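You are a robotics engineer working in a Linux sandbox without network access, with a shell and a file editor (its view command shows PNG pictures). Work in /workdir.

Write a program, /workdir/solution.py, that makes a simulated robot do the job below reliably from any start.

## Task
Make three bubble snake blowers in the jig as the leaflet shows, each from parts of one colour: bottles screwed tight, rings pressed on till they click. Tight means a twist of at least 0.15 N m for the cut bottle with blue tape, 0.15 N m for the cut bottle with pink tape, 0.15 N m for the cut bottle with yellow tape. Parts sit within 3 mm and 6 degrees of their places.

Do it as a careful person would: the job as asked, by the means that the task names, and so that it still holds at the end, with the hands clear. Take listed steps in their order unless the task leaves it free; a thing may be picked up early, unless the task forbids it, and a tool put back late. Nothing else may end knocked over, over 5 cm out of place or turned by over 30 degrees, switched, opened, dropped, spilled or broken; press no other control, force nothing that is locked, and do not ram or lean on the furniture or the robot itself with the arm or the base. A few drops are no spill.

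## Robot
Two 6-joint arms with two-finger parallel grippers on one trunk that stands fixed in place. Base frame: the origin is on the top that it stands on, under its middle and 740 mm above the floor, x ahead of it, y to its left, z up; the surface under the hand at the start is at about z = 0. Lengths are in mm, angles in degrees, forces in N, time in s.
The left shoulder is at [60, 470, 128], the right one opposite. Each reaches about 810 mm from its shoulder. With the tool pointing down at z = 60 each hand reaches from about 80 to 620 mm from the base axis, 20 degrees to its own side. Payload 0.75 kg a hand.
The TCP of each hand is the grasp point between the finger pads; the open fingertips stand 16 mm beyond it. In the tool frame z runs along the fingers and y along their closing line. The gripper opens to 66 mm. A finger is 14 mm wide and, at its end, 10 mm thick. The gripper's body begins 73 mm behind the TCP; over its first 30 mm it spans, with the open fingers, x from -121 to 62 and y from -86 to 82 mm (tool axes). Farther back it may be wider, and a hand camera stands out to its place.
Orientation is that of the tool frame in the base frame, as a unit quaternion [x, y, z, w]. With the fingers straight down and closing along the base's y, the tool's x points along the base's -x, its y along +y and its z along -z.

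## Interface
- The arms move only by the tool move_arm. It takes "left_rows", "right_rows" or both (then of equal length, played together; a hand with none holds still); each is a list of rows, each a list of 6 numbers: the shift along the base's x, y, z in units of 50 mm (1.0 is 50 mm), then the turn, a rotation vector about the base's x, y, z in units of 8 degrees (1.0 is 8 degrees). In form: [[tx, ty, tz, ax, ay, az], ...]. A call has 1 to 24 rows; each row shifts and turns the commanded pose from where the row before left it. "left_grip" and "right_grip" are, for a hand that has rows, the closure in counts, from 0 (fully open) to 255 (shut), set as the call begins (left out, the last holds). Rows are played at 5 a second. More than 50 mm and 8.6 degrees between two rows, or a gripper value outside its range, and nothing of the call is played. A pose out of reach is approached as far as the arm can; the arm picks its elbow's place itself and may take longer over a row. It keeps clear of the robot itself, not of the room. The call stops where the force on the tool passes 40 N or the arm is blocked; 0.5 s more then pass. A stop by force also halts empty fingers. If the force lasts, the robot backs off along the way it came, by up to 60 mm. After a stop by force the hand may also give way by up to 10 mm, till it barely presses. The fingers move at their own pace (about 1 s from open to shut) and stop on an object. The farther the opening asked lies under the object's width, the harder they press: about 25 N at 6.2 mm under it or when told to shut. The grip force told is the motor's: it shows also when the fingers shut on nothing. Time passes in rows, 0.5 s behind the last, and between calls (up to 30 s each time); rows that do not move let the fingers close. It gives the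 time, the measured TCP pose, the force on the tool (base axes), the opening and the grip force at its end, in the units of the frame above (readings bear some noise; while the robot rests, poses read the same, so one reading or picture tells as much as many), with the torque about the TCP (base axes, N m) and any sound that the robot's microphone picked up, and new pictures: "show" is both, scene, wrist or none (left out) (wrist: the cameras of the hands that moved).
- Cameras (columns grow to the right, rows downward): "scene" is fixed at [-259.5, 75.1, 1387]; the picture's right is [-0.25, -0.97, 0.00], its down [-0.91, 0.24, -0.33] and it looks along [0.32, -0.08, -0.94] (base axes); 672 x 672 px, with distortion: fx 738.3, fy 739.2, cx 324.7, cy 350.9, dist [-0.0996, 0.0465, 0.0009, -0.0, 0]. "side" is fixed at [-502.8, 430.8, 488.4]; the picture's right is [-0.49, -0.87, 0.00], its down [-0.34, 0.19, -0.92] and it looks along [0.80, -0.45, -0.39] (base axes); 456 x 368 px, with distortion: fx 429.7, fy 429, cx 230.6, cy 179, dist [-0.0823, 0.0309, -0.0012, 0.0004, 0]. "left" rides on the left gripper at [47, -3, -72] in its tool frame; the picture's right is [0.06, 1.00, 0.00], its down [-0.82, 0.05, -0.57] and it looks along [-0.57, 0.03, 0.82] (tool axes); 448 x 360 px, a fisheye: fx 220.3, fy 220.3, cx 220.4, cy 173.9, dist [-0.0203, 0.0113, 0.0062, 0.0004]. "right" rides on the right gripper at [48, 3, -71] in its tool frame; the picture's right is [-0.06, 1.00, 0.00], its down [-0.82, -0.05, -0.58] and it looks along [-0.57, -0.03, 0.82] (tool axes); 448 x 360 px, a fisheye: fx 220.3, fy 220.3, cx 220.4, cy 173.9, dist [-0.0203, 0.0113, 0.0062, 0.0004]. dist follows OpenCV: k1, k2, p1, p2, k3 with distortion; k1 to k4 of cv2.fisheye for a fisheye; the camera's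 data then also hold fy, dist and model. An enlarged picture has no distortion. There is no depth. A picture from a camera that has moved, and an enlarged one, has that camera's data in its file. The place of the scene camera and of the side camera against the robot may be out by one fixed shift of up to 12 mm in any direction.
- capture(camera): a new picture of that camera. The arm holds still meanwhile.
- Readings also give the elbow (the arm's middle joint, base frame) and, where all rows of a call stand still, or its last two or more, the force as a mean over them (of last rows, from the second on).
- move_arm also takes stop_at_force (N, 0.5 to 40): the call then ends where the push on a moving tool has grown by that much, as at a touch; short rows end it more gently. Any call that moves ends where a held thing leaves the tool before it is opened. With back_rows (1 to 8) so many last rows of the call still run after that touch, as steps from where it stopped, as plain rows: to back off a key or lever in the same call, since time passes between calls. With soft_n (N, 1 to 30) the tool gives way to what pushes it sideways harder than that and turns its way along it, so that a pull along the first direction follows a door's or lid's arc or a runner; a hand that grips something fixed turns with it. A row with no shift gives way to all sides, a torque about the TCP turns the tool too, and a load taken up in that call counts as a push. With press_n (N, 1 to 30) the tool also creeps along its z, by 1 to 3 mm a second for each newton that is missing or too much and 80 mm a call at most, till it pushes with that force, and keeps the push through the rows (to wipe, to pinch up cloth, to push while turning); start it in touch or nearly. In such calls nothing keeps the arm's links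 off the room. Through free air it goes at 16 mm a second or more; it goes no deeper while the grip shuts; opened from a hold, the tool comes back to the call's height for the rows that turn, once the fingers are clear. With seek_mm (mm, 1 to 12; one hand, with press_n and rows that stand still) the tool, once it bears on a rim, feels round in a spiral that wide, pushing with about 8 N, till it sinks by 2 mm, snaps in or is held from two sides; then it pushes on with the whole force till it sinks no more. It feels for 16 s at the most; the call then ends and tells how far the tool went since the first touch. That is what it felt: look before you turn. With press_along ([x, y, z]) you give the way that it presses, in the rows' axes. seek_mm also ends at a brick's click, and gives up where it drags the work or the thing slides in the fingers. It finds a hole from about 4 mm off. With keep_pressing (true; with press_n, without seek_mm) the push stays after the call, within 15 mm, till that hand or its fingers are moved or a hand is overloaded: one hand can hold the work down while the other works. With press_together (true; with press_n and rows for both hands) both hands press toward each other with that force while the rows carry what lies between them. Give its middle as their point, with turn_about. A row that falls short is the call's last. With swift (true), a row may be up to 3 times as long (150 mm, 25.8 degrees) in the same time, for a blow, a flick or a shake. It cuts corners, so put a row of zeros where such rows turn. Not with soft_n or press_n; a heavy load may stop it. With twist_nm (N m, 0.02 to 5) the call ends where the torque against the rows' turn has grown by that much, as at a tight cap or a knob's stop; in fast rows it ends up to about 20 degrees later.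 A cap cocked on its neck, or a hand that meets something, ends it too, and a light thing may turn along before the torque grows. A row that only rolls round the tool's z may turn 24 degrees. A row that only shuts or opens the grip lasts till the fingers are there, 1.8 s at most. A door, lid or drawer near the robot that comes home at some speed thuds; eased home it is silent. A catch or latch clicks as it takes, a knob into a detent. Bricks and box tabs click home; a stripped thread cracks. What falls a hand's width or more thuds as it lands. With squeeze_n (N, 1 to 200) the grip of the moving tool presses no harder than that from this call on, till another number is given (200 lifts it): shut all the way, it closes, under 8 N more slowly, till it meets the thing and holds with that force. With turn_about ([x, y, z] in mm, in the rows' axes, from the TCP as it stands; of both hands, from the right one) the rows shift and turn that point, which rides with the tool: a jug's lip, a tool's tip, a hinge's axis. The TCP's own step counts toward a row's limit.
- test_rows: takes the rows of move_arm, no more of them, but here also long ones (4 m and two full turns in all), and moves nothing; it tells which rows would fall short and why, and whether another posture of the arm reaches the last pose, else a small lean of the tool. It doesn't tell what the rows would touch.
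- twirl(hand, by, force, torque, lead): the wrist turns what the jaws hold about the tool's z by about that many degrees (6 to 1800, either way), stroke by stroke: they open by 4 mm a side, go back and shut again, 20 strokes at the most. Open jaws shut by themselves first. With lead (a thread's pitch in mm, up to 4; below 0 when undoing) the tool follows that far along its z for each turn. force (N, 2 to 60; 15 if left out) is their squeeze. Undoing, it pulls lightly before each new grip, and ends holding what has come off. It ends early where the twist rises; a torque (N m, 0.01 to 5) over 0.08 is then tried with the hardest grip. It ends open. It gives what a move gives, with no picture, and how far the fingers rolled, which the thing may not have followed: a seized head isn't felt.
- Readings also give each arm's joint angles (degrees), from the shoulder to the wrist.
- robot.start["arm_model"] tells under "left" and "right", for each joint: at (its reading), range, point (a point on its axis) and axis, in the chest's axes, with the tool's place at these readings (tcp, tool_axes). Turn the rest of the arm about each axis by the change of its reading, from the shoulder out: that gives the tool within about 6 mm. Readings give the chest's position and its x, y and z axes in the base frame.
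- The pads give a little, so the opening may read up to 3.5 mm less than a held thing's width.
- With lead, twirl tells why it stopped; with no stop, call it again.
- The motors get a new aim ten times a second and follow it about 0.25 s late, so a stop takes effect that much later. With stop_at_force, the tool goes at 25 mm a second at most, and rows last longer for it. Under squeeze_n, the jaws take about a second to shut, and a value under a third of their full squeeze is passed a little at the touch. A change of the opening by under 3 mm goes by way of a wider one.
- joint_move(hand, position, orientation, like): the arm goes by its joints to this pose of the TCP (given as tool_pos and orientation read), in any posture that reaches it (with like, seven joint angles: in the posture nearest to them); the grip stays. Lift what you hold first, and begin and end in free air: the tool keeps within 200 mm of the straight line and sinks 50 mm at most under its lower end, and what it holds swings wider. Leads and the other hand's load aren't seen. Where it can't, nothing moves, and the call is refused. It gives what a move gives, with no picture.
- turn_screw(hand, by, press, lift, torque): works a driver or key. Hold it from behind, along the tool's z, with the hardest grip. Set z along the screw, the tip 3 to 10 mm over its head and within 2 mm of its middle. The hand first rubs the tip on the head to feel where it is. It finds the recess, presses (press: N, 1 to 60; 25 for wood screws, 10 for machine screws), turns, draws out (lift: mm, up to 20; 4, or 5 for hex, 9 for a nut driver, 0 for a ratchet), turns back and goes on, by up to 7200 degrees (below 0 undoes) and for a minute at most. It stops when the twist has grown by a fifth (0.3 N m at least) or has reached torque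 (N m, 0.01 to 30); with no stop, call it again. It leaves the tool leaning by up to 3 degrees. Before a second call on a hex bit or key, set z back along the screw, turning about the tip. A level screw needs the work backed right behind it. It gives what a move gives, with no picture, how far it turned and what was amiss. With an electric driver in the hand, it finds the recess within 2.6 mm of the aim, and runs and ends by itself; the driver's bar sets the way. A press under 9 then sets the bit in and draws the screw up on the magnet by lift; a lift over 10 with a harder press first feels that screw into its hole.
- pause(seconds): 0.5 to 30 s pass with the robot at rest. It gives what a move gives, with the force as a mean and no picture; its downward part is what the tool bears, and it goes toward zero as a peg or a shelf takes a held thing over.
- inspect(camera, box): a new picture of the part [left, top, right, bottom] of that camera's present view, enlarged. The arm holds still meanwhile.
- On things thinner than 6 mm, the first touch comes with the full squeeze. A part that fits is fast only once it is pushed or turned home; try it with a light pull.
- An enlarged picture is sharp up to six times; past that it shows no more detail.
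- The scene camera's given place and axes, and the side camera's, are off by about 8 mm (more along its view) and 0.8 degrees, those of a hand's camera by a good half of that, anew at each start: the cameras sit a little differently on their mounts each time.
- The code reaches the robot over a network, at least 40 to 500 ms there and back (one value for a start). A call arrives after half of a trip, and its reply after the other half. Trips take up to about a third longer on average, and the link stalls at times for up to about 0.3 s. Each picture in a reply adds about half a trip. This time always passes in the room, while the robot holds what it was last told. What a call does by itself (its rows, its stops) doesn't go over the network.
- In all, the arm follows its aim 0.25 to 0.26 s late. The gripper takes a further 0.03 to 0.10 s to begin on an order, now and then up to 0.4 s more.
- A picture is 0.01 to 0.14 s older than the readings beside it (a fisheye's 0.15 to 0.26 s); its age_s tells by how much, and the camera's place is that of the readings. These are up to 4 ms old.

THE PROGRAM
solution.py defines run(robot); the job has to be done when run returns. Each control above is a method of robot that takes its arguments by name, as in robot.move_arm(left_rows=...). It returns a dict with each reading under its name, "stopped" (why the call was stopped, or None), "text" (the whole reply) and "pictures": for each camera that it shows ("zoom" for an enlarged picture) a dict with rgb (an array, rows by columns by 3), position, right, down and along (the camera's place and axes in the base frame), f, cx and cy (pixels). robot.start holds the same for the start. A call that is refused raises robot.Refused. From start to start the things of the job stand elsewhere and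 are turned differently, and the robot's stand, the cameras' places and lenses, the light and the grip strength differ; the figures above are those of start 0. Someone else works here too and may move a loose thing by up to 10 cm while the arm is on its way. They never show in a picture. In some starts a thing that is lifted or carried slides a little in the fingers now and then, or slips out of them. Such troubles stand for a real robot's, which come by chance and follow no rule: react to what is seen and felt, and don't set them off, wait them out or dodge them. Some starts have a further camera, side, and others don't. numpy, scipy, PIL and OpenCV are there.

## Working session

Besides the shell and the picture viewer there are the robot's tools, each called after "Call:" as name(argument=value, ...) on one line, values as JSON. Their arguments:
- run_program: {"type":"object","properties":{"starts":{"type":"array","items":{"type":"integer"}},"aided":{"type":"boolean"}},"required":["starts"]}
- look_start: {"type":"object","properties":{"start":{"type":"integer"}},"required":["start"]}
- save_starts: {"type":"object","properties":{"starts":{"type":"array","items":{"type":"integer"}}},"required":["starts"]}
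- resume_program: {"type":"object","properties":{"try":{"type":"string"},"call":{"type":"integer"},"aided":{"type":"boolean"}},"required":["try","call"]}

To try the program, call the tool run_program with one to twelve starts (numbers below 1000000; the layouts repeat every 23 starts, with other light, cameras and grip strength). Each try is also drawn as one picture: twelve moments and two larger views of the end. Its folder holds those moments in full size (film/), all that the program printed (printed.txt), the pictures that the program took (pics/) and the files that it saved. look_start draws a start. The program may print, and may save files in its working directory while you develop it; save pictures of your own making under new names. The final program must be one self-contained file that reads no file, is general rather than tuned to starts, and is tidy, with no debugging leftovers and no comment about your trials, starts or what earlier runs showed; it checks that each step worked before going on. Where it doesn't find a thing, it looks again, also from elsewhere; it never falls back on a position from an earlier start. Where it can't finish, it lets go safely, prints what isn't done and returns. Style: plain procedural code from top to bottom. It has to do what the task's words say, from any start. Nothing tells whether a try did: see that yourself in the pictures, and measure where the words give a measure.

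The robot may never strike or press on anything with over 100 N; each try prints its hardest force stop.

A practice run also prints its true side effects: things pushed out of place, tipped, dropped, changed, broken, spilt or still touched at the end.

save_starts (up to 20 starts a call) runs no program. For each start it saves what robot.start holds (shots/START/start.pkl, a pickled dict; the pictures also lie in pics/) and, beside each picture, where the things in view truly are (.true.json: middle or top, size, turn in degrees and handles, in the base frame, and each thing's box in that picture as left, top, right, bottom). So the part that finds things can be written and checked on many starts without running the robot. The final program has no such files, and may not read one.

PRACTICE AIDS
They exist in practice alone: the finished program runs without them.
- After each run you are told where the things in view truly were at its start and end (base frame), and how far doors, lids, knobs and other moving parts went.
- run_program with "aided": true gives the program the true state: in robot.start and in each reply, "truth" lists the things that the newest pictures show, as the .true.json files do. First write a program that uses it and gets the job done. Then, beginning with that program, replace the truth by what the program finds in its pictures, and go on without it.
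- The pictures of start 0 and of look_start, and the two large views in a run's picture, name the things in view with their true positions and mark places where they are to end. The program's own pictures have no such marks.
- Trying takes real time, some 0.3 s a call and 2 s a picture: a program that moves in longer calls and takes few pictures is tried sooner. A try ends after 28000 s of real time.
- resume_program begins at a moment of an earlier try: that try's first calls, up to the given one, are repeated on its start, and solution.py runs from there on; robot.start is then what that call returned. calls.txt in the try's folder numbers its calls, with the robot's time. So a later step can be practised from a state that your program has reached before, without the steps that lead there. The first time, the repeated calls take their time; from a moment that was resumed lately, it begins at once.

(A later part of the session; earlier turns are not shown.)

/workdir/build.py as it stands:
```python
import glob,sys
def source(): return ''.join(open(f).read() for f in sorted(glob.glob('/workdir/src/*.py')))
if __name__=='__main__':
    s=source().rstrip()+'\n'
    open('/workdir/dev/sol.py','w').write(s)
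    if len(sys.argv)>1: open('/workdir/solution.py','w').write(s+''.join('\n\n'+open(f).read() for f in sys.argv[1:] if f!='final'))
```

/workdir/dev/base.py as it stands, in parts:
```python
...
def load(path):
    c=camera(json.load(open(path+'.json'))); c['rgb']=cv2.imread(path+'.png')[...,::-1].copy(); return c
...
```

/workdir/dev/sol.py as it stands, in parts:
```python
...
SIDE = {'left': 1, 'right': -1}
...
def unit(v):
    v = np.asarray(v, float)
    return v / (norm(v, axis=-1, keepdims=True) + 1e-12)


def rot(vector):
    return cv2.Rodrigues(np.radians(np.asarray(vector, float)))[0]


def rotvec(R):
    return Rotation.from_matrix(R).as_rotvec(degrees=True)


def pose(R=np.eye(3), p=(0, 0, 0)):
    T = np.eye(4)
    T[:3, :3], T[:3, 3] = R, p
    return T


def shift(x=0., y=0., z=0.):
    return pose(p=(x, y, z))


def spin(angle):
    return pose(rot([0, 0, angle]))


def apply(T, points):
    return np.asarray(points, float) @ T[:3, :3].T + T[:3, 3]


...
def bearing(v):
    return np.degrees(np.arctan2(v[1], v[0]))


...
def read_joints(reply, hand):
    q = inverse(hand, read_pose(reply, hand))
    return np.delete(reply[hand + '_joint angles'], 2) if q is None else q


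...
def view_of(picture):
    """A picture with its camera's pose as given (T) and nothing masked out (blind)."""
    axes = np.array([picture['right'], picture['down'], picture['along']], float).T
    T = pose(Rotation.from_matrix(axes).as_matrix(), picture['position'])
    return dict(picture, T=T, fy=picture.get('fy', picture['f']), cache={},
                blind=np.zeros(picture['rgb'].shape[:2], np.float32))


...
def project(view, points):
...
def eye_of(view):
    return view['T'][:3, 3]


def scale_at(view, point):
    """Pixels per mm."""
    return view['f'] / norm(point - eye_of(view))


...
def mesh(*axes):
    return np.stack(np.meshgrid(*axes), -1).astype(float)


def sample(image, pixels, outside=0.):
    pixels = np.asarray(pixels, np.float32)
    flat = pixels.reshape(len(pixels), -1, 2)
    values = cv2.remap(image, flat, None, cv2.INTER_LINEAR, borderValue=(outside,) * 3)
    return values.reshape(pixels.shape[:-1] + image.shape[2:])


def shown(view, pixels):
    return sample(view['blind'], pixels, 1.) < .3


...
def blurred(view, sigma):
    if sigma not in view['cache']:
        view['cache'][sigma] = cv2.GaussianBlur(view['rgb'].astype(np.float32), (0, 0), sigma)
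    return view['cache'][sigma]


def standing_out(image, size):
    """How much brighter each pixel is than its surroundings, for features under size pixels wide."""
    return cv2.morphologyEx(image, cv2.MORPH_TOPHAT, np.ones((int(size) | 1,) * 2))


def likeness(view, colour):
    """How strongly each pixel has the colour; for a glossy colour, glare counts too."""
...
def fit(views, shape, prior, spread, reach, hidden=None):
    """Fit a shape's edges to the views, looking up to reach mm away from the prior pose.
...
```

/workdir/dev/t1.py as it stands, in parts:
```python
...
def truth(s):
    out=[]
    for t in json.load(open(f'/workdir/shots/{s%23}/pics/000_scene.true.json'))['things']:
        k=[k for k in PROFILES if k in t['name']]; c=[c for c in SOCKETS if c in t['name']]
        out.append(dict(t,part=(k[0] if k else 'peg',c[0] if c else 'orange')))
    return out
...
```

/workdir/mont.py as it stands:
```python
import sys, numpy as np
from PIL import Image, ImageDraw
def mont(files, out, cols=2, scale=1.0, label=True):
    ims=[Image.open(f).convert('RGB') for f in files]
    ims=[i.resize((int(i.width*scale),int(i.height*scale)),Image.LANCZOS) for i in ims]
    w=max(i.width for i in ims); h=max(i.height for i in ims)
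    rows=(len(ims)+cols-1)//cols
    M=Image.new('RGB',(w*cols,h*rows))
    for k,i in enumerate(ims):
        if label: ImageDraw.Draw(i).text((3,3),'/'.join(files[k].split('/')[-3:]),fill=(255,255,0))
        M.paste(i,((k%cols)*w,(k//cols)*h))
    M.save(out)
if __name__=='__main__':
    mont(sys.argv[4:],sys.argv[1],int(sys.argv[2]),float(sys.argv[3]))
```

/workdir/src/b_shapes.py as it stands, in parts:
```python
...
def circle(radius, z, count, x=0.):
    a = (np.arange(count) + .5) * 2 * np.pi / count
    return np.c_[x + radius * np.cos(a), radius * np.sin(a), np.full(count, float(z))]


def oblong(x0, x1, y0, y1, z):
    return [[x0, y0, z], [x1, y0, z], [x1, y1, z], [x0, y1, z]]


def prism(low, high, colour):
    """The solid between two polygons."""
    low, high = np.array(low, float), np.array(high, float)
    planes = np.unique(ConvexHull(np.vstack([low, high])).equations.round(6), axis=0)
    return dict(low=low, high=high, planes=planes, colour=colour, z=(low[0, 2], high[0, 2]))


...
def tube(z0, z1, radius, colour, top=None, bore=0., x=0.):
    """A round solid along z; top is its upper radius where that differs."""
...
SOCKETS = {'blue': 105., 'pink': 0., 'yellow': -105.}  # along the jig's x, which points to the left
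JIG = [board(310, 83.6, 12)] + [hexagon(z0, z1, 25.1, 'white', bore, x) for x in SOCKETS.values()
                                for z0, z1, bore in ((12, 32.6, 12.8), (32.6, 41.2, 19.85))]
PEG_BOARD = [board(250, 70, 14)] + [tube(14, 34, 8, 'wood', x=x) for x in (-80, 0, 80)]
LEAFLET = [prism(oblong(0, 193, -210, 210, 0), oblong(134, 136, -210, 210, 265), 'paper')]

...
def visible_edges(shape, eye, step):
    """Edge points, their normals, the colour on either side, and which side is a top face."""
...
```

View /workdir/tmp/a.png

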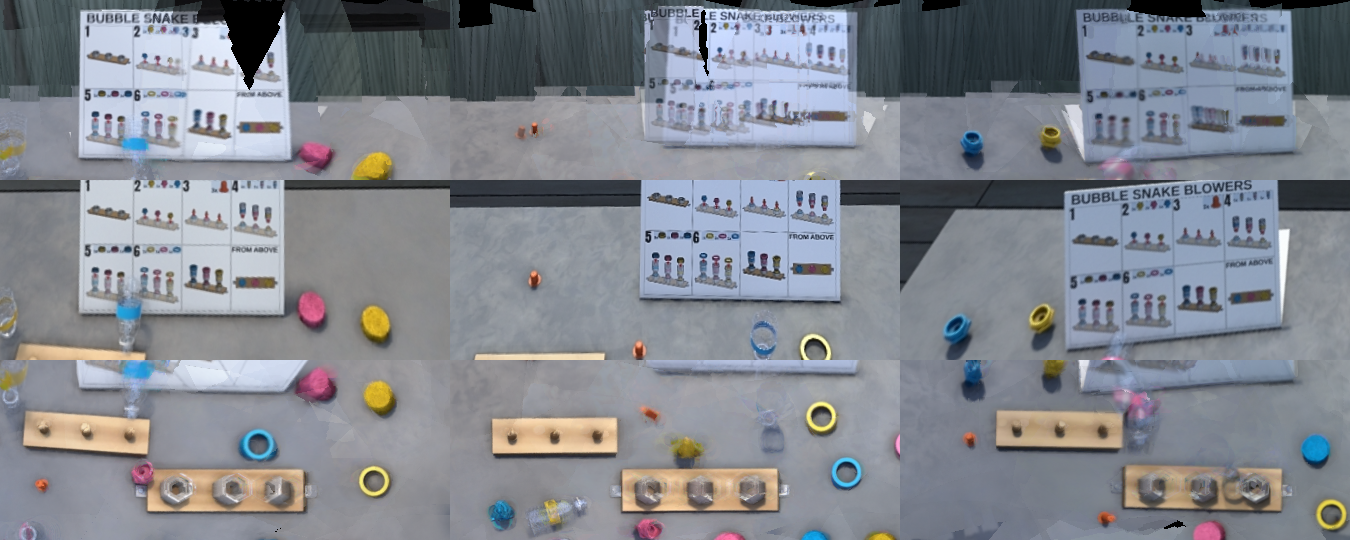

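```bash
cd /workdir && sed -i 's/for x in (-80, 0, 80)/for x in (-85, 0, 85)/' src/b_shapes.py && cat > src/e_furniture.py <<'EOF'
def averaged(views, feature, points):
    """The mean of a picture feature at points in space, over the views that show them."""
    total, count = 0., 1e-3
    for view in views:
        pixels = project(view, points)
        weight = shown(view, pixels) * np.clip(650 - norm(points - eye_of(view), axis=-1), 0, 200) / 200
        total, count = total + weight * sample(feature(view), pixels), count + weight
    return total / np.maximum(count, .5)


def find_boards(views):
    """The poses of the jig and of the peg board, from a top view of the wood on the table."""
    cell, origin = 4., np.array([-150., -850.])
    ground = origin + mesh(np.arange(250), np.arange(425)) * cell
    wood = averaged(views, lambda view: np.clip(likeness(view, 'wood') / .1 - .7, 0, 1),
                    np.concatenate([ground, np.full_like(ground[..., :1], 13)], -1)).astype(np.float32)
    window, poses = mesh(np.arange(-45, 46), np.arange(-45, 46)) * cell, []
    for shape, holes in ((JIG, SOCKETS.values()), (PEG_BOARD, ())):
        half, best = shape[0]['high'][2, :2], (-np.inf,)
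        for yaw in range(0, 180, 3):
            local = window @ rot([0, 0, yaw])[:2, :2]
            out = (np.abs(local) - half).max(-1)
            template = np.where(out < 0, 1., -1. * (out < 12))
            for x in holes:
                template[norm(local - [x, 0], axis=-1) < 23] = -1
            score = cv2.matchTemplate(wood - .4, template.astype(np.float32), cv2.TM_CCORR)
            row, column = np.unravel_index(score.argmax(), score.shape)
            best = max(best, (score[row, column], yaw, *ground[row + 45, column + 45]))
        guess = shift(*best[2:]) @ spin(best[1])
        near = [view for view in views if scale_at(view, guess[:3, 3]) > .5]
        poses.append(fit(near, shape, guess, [6, 6, .3, .1, .1, 3], 6) if near else (guess, 0.))
        wood[(np.abs((ground - guess[:2, 3]) @ guess[:2, :2]) < half).all(-1)] = .4
    return poses


def find_leaflet(views):
    """The pose of the leaflet's stand: its sheet is printed on, and lighter than what surrounds it."""
    foot, top = LEAFLET[0]['low'][0] * [1, 0, 1], LEAFLET[0]['high'][0] * [1, 0, 1]

    def on_sheet(across, up):
        points = mesh(across, up).reshape(-1, 2)
        return foot + points[:, 1:] * unit(top - foot) + points[:, :1] * [0, 1, 0]

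    def border(out):
        return np.vstack([on_sheet([-210 - out, 210 + out], np.linspace(20, 277, 8)),
                          on_sheet(np.linspace(-190, 190, 8), [-out, 297 + out])])

    def grey(view):
        return np.log(blurred(view, .6).mean(-1) + 20)

    def busy(view):
        return cv2.blur(np.clip(standing_out(-grey(view), 7) * 6 - .3, 0, 1), (9, 9))

    def placed(points, places):
        return np.array([apply(shift(x, y) @ spin(yaw), points) for x, y, yaw in places])

    places = mesh(np.arange(440, 620, 20), np.arange(-460, 460, 15), [-12, 0, 12]).reshape(-1, 3)
    score = averaged(views, busy, placed(on_sheet(np.linspace(-190, 190, 9), np.linspace(30, 270, 5)), places)).mean(1)
    places = places[score.argmax()] * [1, 1, 0] + mesh(np.arange(-60, 61, 5), np.arange(-40, 41, 5), np.arange(-15, 16, 2)).reshape(-1, 3)
    inside, outside = placed(border(-4), places), placed(border(4), places)
    score = 0.
    for view in views:
        a, b = project(view, inside), project(view, outside)
        score += (np.clip(sample(grey(view), a) - sample(grey(view), b), -.1, .25) * (shown(view, a) & shown(view, b))).sum(1)
    x, y, yaw = places[score.argmax()]
    return fit(views, LEAFLET, shift(x, y) @ spin(yaw), [4, 4, .3, .1, .1, 1.5], 5)[0]


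EOF
python3 build.py; cat > dev/t3.py <<'EOF'
from t1 import *
import sol
def wire(v,shape,T,col=(0,255,0),im=None):
    im=v['rgb'].copy() if im is None else im
    P=visible_edges(shape,apply(inv(T),eye_of(v)),max(1,5/scale_at(v,T[:3,3])))[0]
    for p in project(v,apply(T,P)): 
        if np.abs(p).max()<2000: cv2.circle(im,(int(p[0]*4),int(p[1]*4)),2,col,-1,cv2.LINE_AA,2)
    return im
if __name__=='__main__':
  for s in map(int,sys.argv[1:]):
    log,arms,views=pickle.load(open(f'/workdir/tmp/prep{s}.pkl','rb'))
    t0=time.time(); (J,sj),(B,sb)=find_boards(views); t1=time.time(); L=find_leaflet(views); t2=time.time()
    t=[t for t in truth(s) if t['part'][0]=='peg'][0]
    d=lambda T: np.r_[T[:2,3],bearing(T[:3,0])]
    L2=fit(views,LEAFLET,L,[4,4,3,.1,3,1.5],5)[0]
    print(s,'%.1f %.1f'%(t1-t0,t2-t1),'jig',d(J),'%.2f'%sj,'peg err',d(B)-[*t['centre'][:2],t['yaw']+180],'%.2f'%sb,'leaf',d(L),rotvec(L2[:3,:3])[1].round(1),L2[2,3].round(1),flush=True)
    pickle.dump((J,B,L),open(f'/workdir/tmp/furn{s}.pkl','wb'))
    v=max(views,key=lambda v:shown(v,project(v,apply(L,np.random.rand(200,3)*[100,420,200]-[0,210,0]))).sum())
    im=wire(v,LEAFLET,L); wire(v,JIG,J,im=im); wire(v,PEG_BOARD,B,im=im); cv2.imwrite(f'/workdir/tmp/f{s}.png',im[...,::-1])
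EOF
export OMP_NUM_THREADS=1; cd dev; (python3 t3.py 1 3 4 6 7 9 & python3 t3.py 11 13 15 19 20 21; wait); cd ..; python3 mont.py tmp/a.png 4 0.8 tmp/f{1,3,4,6,7,9,11,13,15,19,20,21}.png
```

```text
11 2.0 2.1 jig [301.   -2.1  89.9] 0.53 peg err [-1.9 -4.  -0.7] 0.32 leaf [555.6  58.6   1.5] 2.7 9.3
1 2.2 2.0 jig [312.3 -97.1  90.6] 0.61 peg err [5.6 3.5 0.2] 0.47 leaf [ 536.5 -151.1    8.1] 1.4 5.3
3 1.5 1.8 jig [301.9 -52.8  89.4] 0.67 peg err [ 0.1 -5.  -0.7] 0.61 leaf [519.9 -86.6   8. ] 3.2 5.2
13 1.8 1.8 jig [422.5 152.1  92.6] 0.07 peg err [-117.6 -326.8   -1.2] 0.40 leaf [520.  -77.    3.7] -0.2 1.2
4 1.6 1.9 jig [300.1   0.6  90. ] 0.59 peg err [-5.6  2.9  0.3] 0.39 leaf [528.8   1.3  -0.2] 1.4 4.1
15 1.8 2.2 jig [300.4  -0.6  90. ] 0.57 peg err [-5.   0.3  0. ] 0.55 leaf [526.2 103.7   4.9] 3.0 7.8
6 1.5 2.0 jig [405.2 203.4  89.5] 0.10 peg err [-123.4 -264.4    0.3] 0.31 leaf [536.2 -48.5   1.3] 1.3 4.8
19 1.8 1.8 jig [300.7  50.4  90. ] 0.70 peg err [-4.3  0.2 -0.2] 0.68 leaf [512.1 133.8  -0.9] 1.5 4.9
7 1.6 1.7 jig [301.6   1.   90.3] 0.72 peg err [-5.4  1.7  0.5] 0.52 leaf [ 552.3 -101.7   -1.2] 1.9 3.7
20 1.4 1.7 jig [301.5  -2.4  89.4] 0.57 peg err [-1.   0.  -0.8] 0.44 leaf [530.2  46.   -3.6] -0.6 0.5
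9 1.6 1.8 jig [302.  -99.6  90. ] 0.64 peg err [-1.4 -0.4 -0.1] 0.60 leaf [ 526.3 -108.5    0.5] 1.5 5.1
21 1.6 1.6 jig [306.4 -98.1  90.3] 0.59 peg err [-8.8 -4.5  0. ] 0.37 leaf [554.2 -69.7   0.1] 2.2 7.5
```

View /workdir/tmp/a.png

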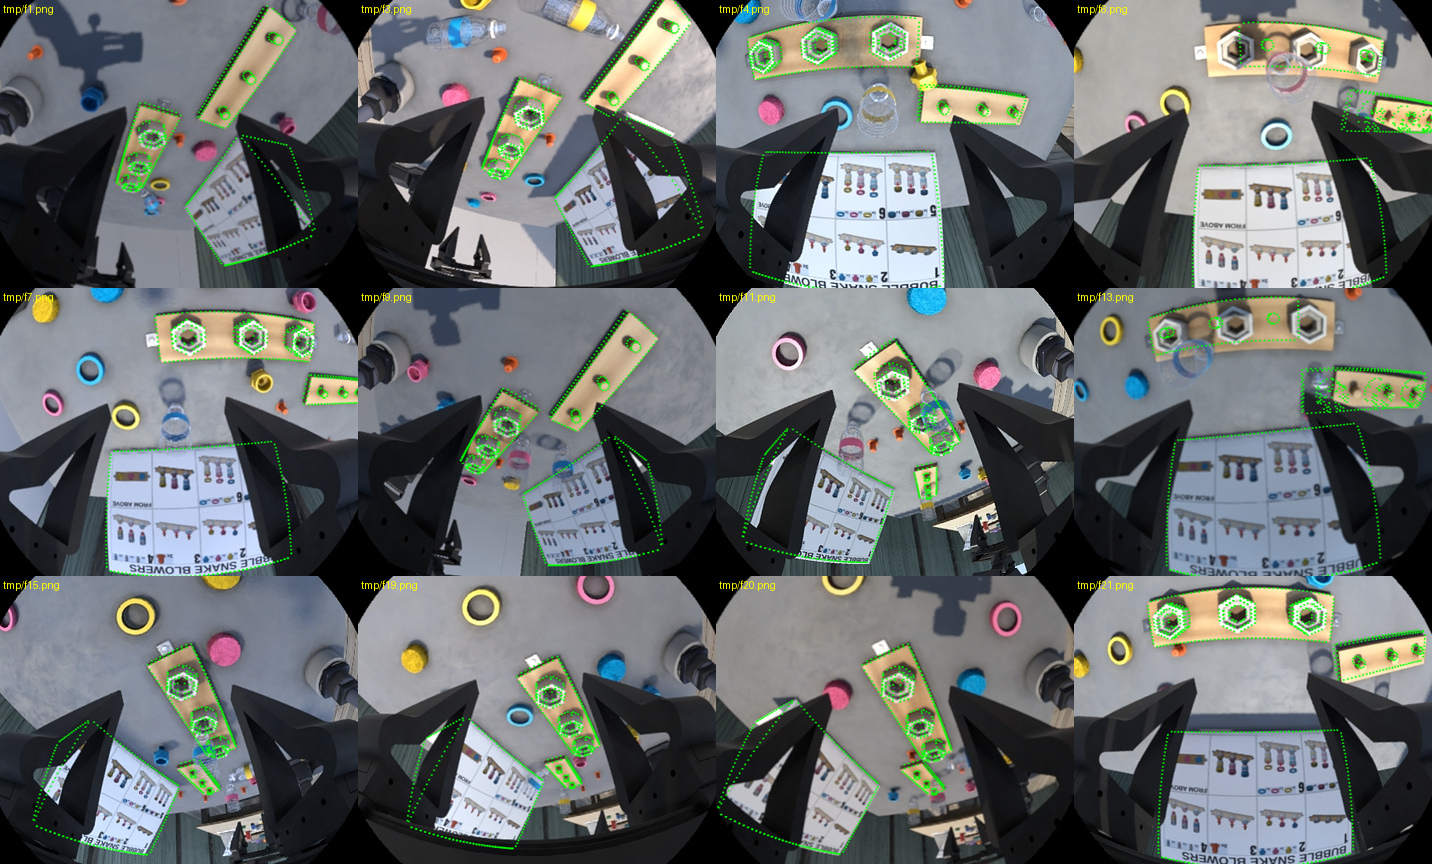

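```bash
cd /workdir && python3 - <<'EOF'
p='src/e_furniture.py'; s=open(p).read()
old=s[s.index("def find_boards"):s.index("def find_leaflet")]
new='''def find_boards(views):
    """The jig and the peg board, each as pose and support, from a top view of the wood on the table."""
    ground = mesh(np.arange(-150, 850, 4), np.arange(-850, 850, 4))
    window = mesh(np.arange(-180, 181, 4), np.arange(-180, 181, 4))
    wood = averaged(views, lambda view: np.clip(likeness(view, 'wood') / .1 - .7, 0, 1),
                    np.concatenate([ground, np.full_like(ground[..., :1], 13)], -1)).astype(np.float32) - .3

    def outside(shape, T, points):
        return (np.abs((points - T[:2, 3]) @ T[:2, :2]) - shape[0]['high'][2, :2]).max(-1)

    def best_place(shape, wood):
        best = (-np.inf,)
        for yaw in range(0, 180, 3):
            out = outside(shape, spin(yaw), window)
            score = cv2.matchTemplate(wood, np.where(out < 0, 1, -1 * (out < 12)).astype(np.float32), cv2.TM_CCORR)
            row, column = np.unravel_index(score.argmax(), score.shape)
            best = max(best, (score[row, column], yaw, *ground[row + 45, column + 45]))
        guess = shift(*best[2:]) @ spin(best[1])
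        near = [view for view in views if scale_at(view, guess[:3, 3]) > .5] or views
        T, support = fit(near, shape, guess, [8, 8, .3, .1, .1, 3], 8)
        return (T, support), np.where(outside(shape, T, ground) < 8, np.float32(0), wood)

    first, rest = best_place(JIG, wood)
    second, other_rest = best_place(JIG, rest)
    if second[1] > first[1]:
        first, rest = second, np.where(other_rest == rest, wood, np.float32(0))
    return first, best_place(PEG_BOARD, rest)[0]


'''
s=s.replace(old,new); open(p,'w').write(s)
p='src/b_shapes.py'; s=open(p).read()
s=s.replace("LEAFLET = [prism(oblong(0, 193, -210, 210, 0), oblong(134, 136, -210, 210, 265), 'paper')]","LEAFLET = [prism(oblong(0, 190, -210, 210, 4), oblong(125.5, 128, -210, 210, 273), 'paper')]")
open(p,'w').write(s)
EOF
python3 build.py; export OMP_NUM_THREADS=1; cd dev; (python3 t3.py 6 7 & python3 t3.py 13 19; wait); cat > lag.py <<'EOF'
from t1 import *
np.set_printoptions(precision=2,suppress=True,linewidth=200)
R=[]
for s in (1,3,4,6,7,9,11,13,15,19,20,21):
    log=pickle.load(open(f'/workdir/runs/009_start{s}/log.pkl','rb'))
    for h in SIDE:
        for a,r in zip(log,log[1:]):
            q=read_joints(r,h); R.append(np.r_[s,SIDE[h],r['q1'][h]-r['q0'][h],r['q1'][h]-q,q])
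R=np.array(R)
for j in range(6):
    d,e=R[:,2+j],R[:,8+j]
    print(j,'pos',np.percentile(e[d>3],[0,10,50,90,100]) if (d>3).any() else None,'neg',np.percentile(e[d<-3],[0,10,50,90,100]) if (d<-3).any() else None)
for s in (1,3,4,6):
  for h in (1,-1):
    m=(R[:,0]==s)&(R[:,1]==h); print(s,h,*[np.round(R[m][np.abs(R[m,2+j])>3][:,8+j],2) for j in (0,1,2,4)])
EOF
python3 lag.py
```

```text
13 2.5 1.9 jig [ 305.  -107.2   88.6] 0.59 peg err [ 6.6 -7.1 -1.1] 0.55 leaf [516.9 -74.4   3.7] 0.9 -2.8
6 2.8 2.1 jig [298.2 -49.4  90.1] 0.42 peg err [-2.8 -5.7 -0.5] 0.40 leaf [533.1 -49.1   1.3] 2.8 0.2
19 2.3 1.7 jig [300.7  50.4  90. ] 0.70 peg err [-4.3  0.2 -0.2] 0.68 leaf [510.  133.1  -1. ] 2.9 0.7
7 2.4 1.8 jig [301.6   1.   90.3] 0.72 peg err [-5.4  1.7  0.5] 0.52 leaf [ 548.9 -101.8   -1.2] 3.8 0.1
0 pos [-0.09  0.12  0.59  0.89  1.23] neg [-0.54 -0.34  0.25  1.    1.44]
1 pos [0.23 0.35 0.57 0.8  0.97] neg [-1.6  -1.24 -0.3   0.12  0.4 ]
2 pos [-0.14  0.16  0.74  1.65  2.22] neg [-1.4  -1.11 -0.32  0.11  0.69]
3 pos [-1.36 -1.21 -0.75 -0.1  -0.05] neg [-1.12 -1.06 -0.57  0.27  0.45]
4 pos [-2.39 -2.24 -0.54  0.33  0.67] neg [-1.69 -1.47 -0.56  0.01  0.24]
5 pos [-0.37  0.02  0.71  1.52  2.13] neg [-0.83 -0.33  0.27  0.65  1.49]
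1 1 [ 0.48  0.5   0.88  0.88 -0.41  1.33] [ 0.39  0.81 -1.11 -0.16] [ 0.92 -0.22  1.83  1.31] [-0.98 -0.35 -1.59 -2.24]
1 -1 [-0.29 -0.09  0.22  0.68  0.31  0.26] [-0.17  0.67 -0.74  0.32] [ 0.42 -0.74  0.9   0.46] [-0.27  0.27 -0.46 -0.64]
3 1 [-0.5   0.01  0.56  0.66 -0.08  0.47] [ 0.05  0.77 -0.82  0.02] [ 0.07 -1.4   0.73  0.44] [-0.21  0.63 -0.25 -0.73]
3 -1 [-0.06  0.13  0.62 -0.13  0.28] [ 0.01  0.64 -0.85  0.17] [-0.14 -0.68  0.72  0.16] [ 0.19 -0.11  0.1  -0.47]
4 1 [-0.35  0.53  1.23  0.69  0.2   1.18] [-0.5   0.65 -1.08  0.02] [1.42 0.18 1.71 1.18] [-1.05 -0.74 -1.03 -2.26]
4 -1 [0.17 0.87 0.51 0.7  0.17 1.03] [-0.23  0.23 -1.27 -0.03] [0.44 0.03 0.76 0.53] [-0.54 -0.36 -0.52 -0.65]
6 1 [ 0.09  0.43  0.72  0.93 -0.33  0.9 ] [-0.25  0.64 -1.3  -0.37] [ 1.02 -0.3   1.65  1.17] [-0.89 -0.15 -1.18 -2.1 ]
6 -1 [ 0.35  0.41  0.6   0.72 -0.39  0.91] [ 0.06  0.66 -1.33 -0.45] [ 0.38 -0.33  1.56  1.3 ] [-0.39 -0.24 -1.17 -1.85]
```

```bash
cd /workdir/dev && cat > trunk.py <<'EOF'
from t3 import *
ims=[]
def show(s,P,shapes,half,pick=0):
    log,arms,views=pickle.load(open(f'/workdir/tmp/prep{s}.pkl','rb'))
    vs=[v for v in views if shown(v,project(v,[P]))[0]]; vs.sort(key=lambda v:-scale_at(v,P))
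    vs=vs[:2]+[view_of(log[0]['pictures']['side']),view_of(log[-1]['pictures']['scene'])]
    for v in vs:
        uv=project(v,P); k=300/(2*half*scale_at(v,P)); im=cv2.resize(cv2.getRectSubPix(v['rgb'],(int(300/k),)*2,tuple(uv)),(300,300),interpolation=cv2.INTER_CUBIC)
        im=(255*(im/255)**.6).astype(np.uint8)
        for sh,T in shapes:
            for p in (project(v,apply(T,visible_edges(sh,apply(inv(T),eye_of(v)),8)[0]))-uv)*k+150: cv2.circle(im,(int(p[0]),int(p[1])),1,(0,255,0),-1)
        ims.append(im)
    while len(ims)%4: ims.append(ims[0]*0)
show(9,np.array([0,0,70.]),[([tube(0,25,50,'a'),tube(25,80,32,'a')],np.eye(4)),([tube(0,300,18,'a')],pose(rot([0,-15,0]),[0,0,80]))],170)
for s,y in ((9,470),(7,-470)): show(s,np.array([90,y*.9,30.]),[([tube(0,20,105,'a'),tube(20,80,65,'a'),tube(80,160,55,'a')],shift(60,y))],200)
cv2.imwrite('/workdir/tmp/a.png',np.vstack([np.hstack(ims[i:i+4]) for i in range(0,len(ims),4)])[...,::-1])
EOF
python3 trunk.py
```

```text
(no output)
```

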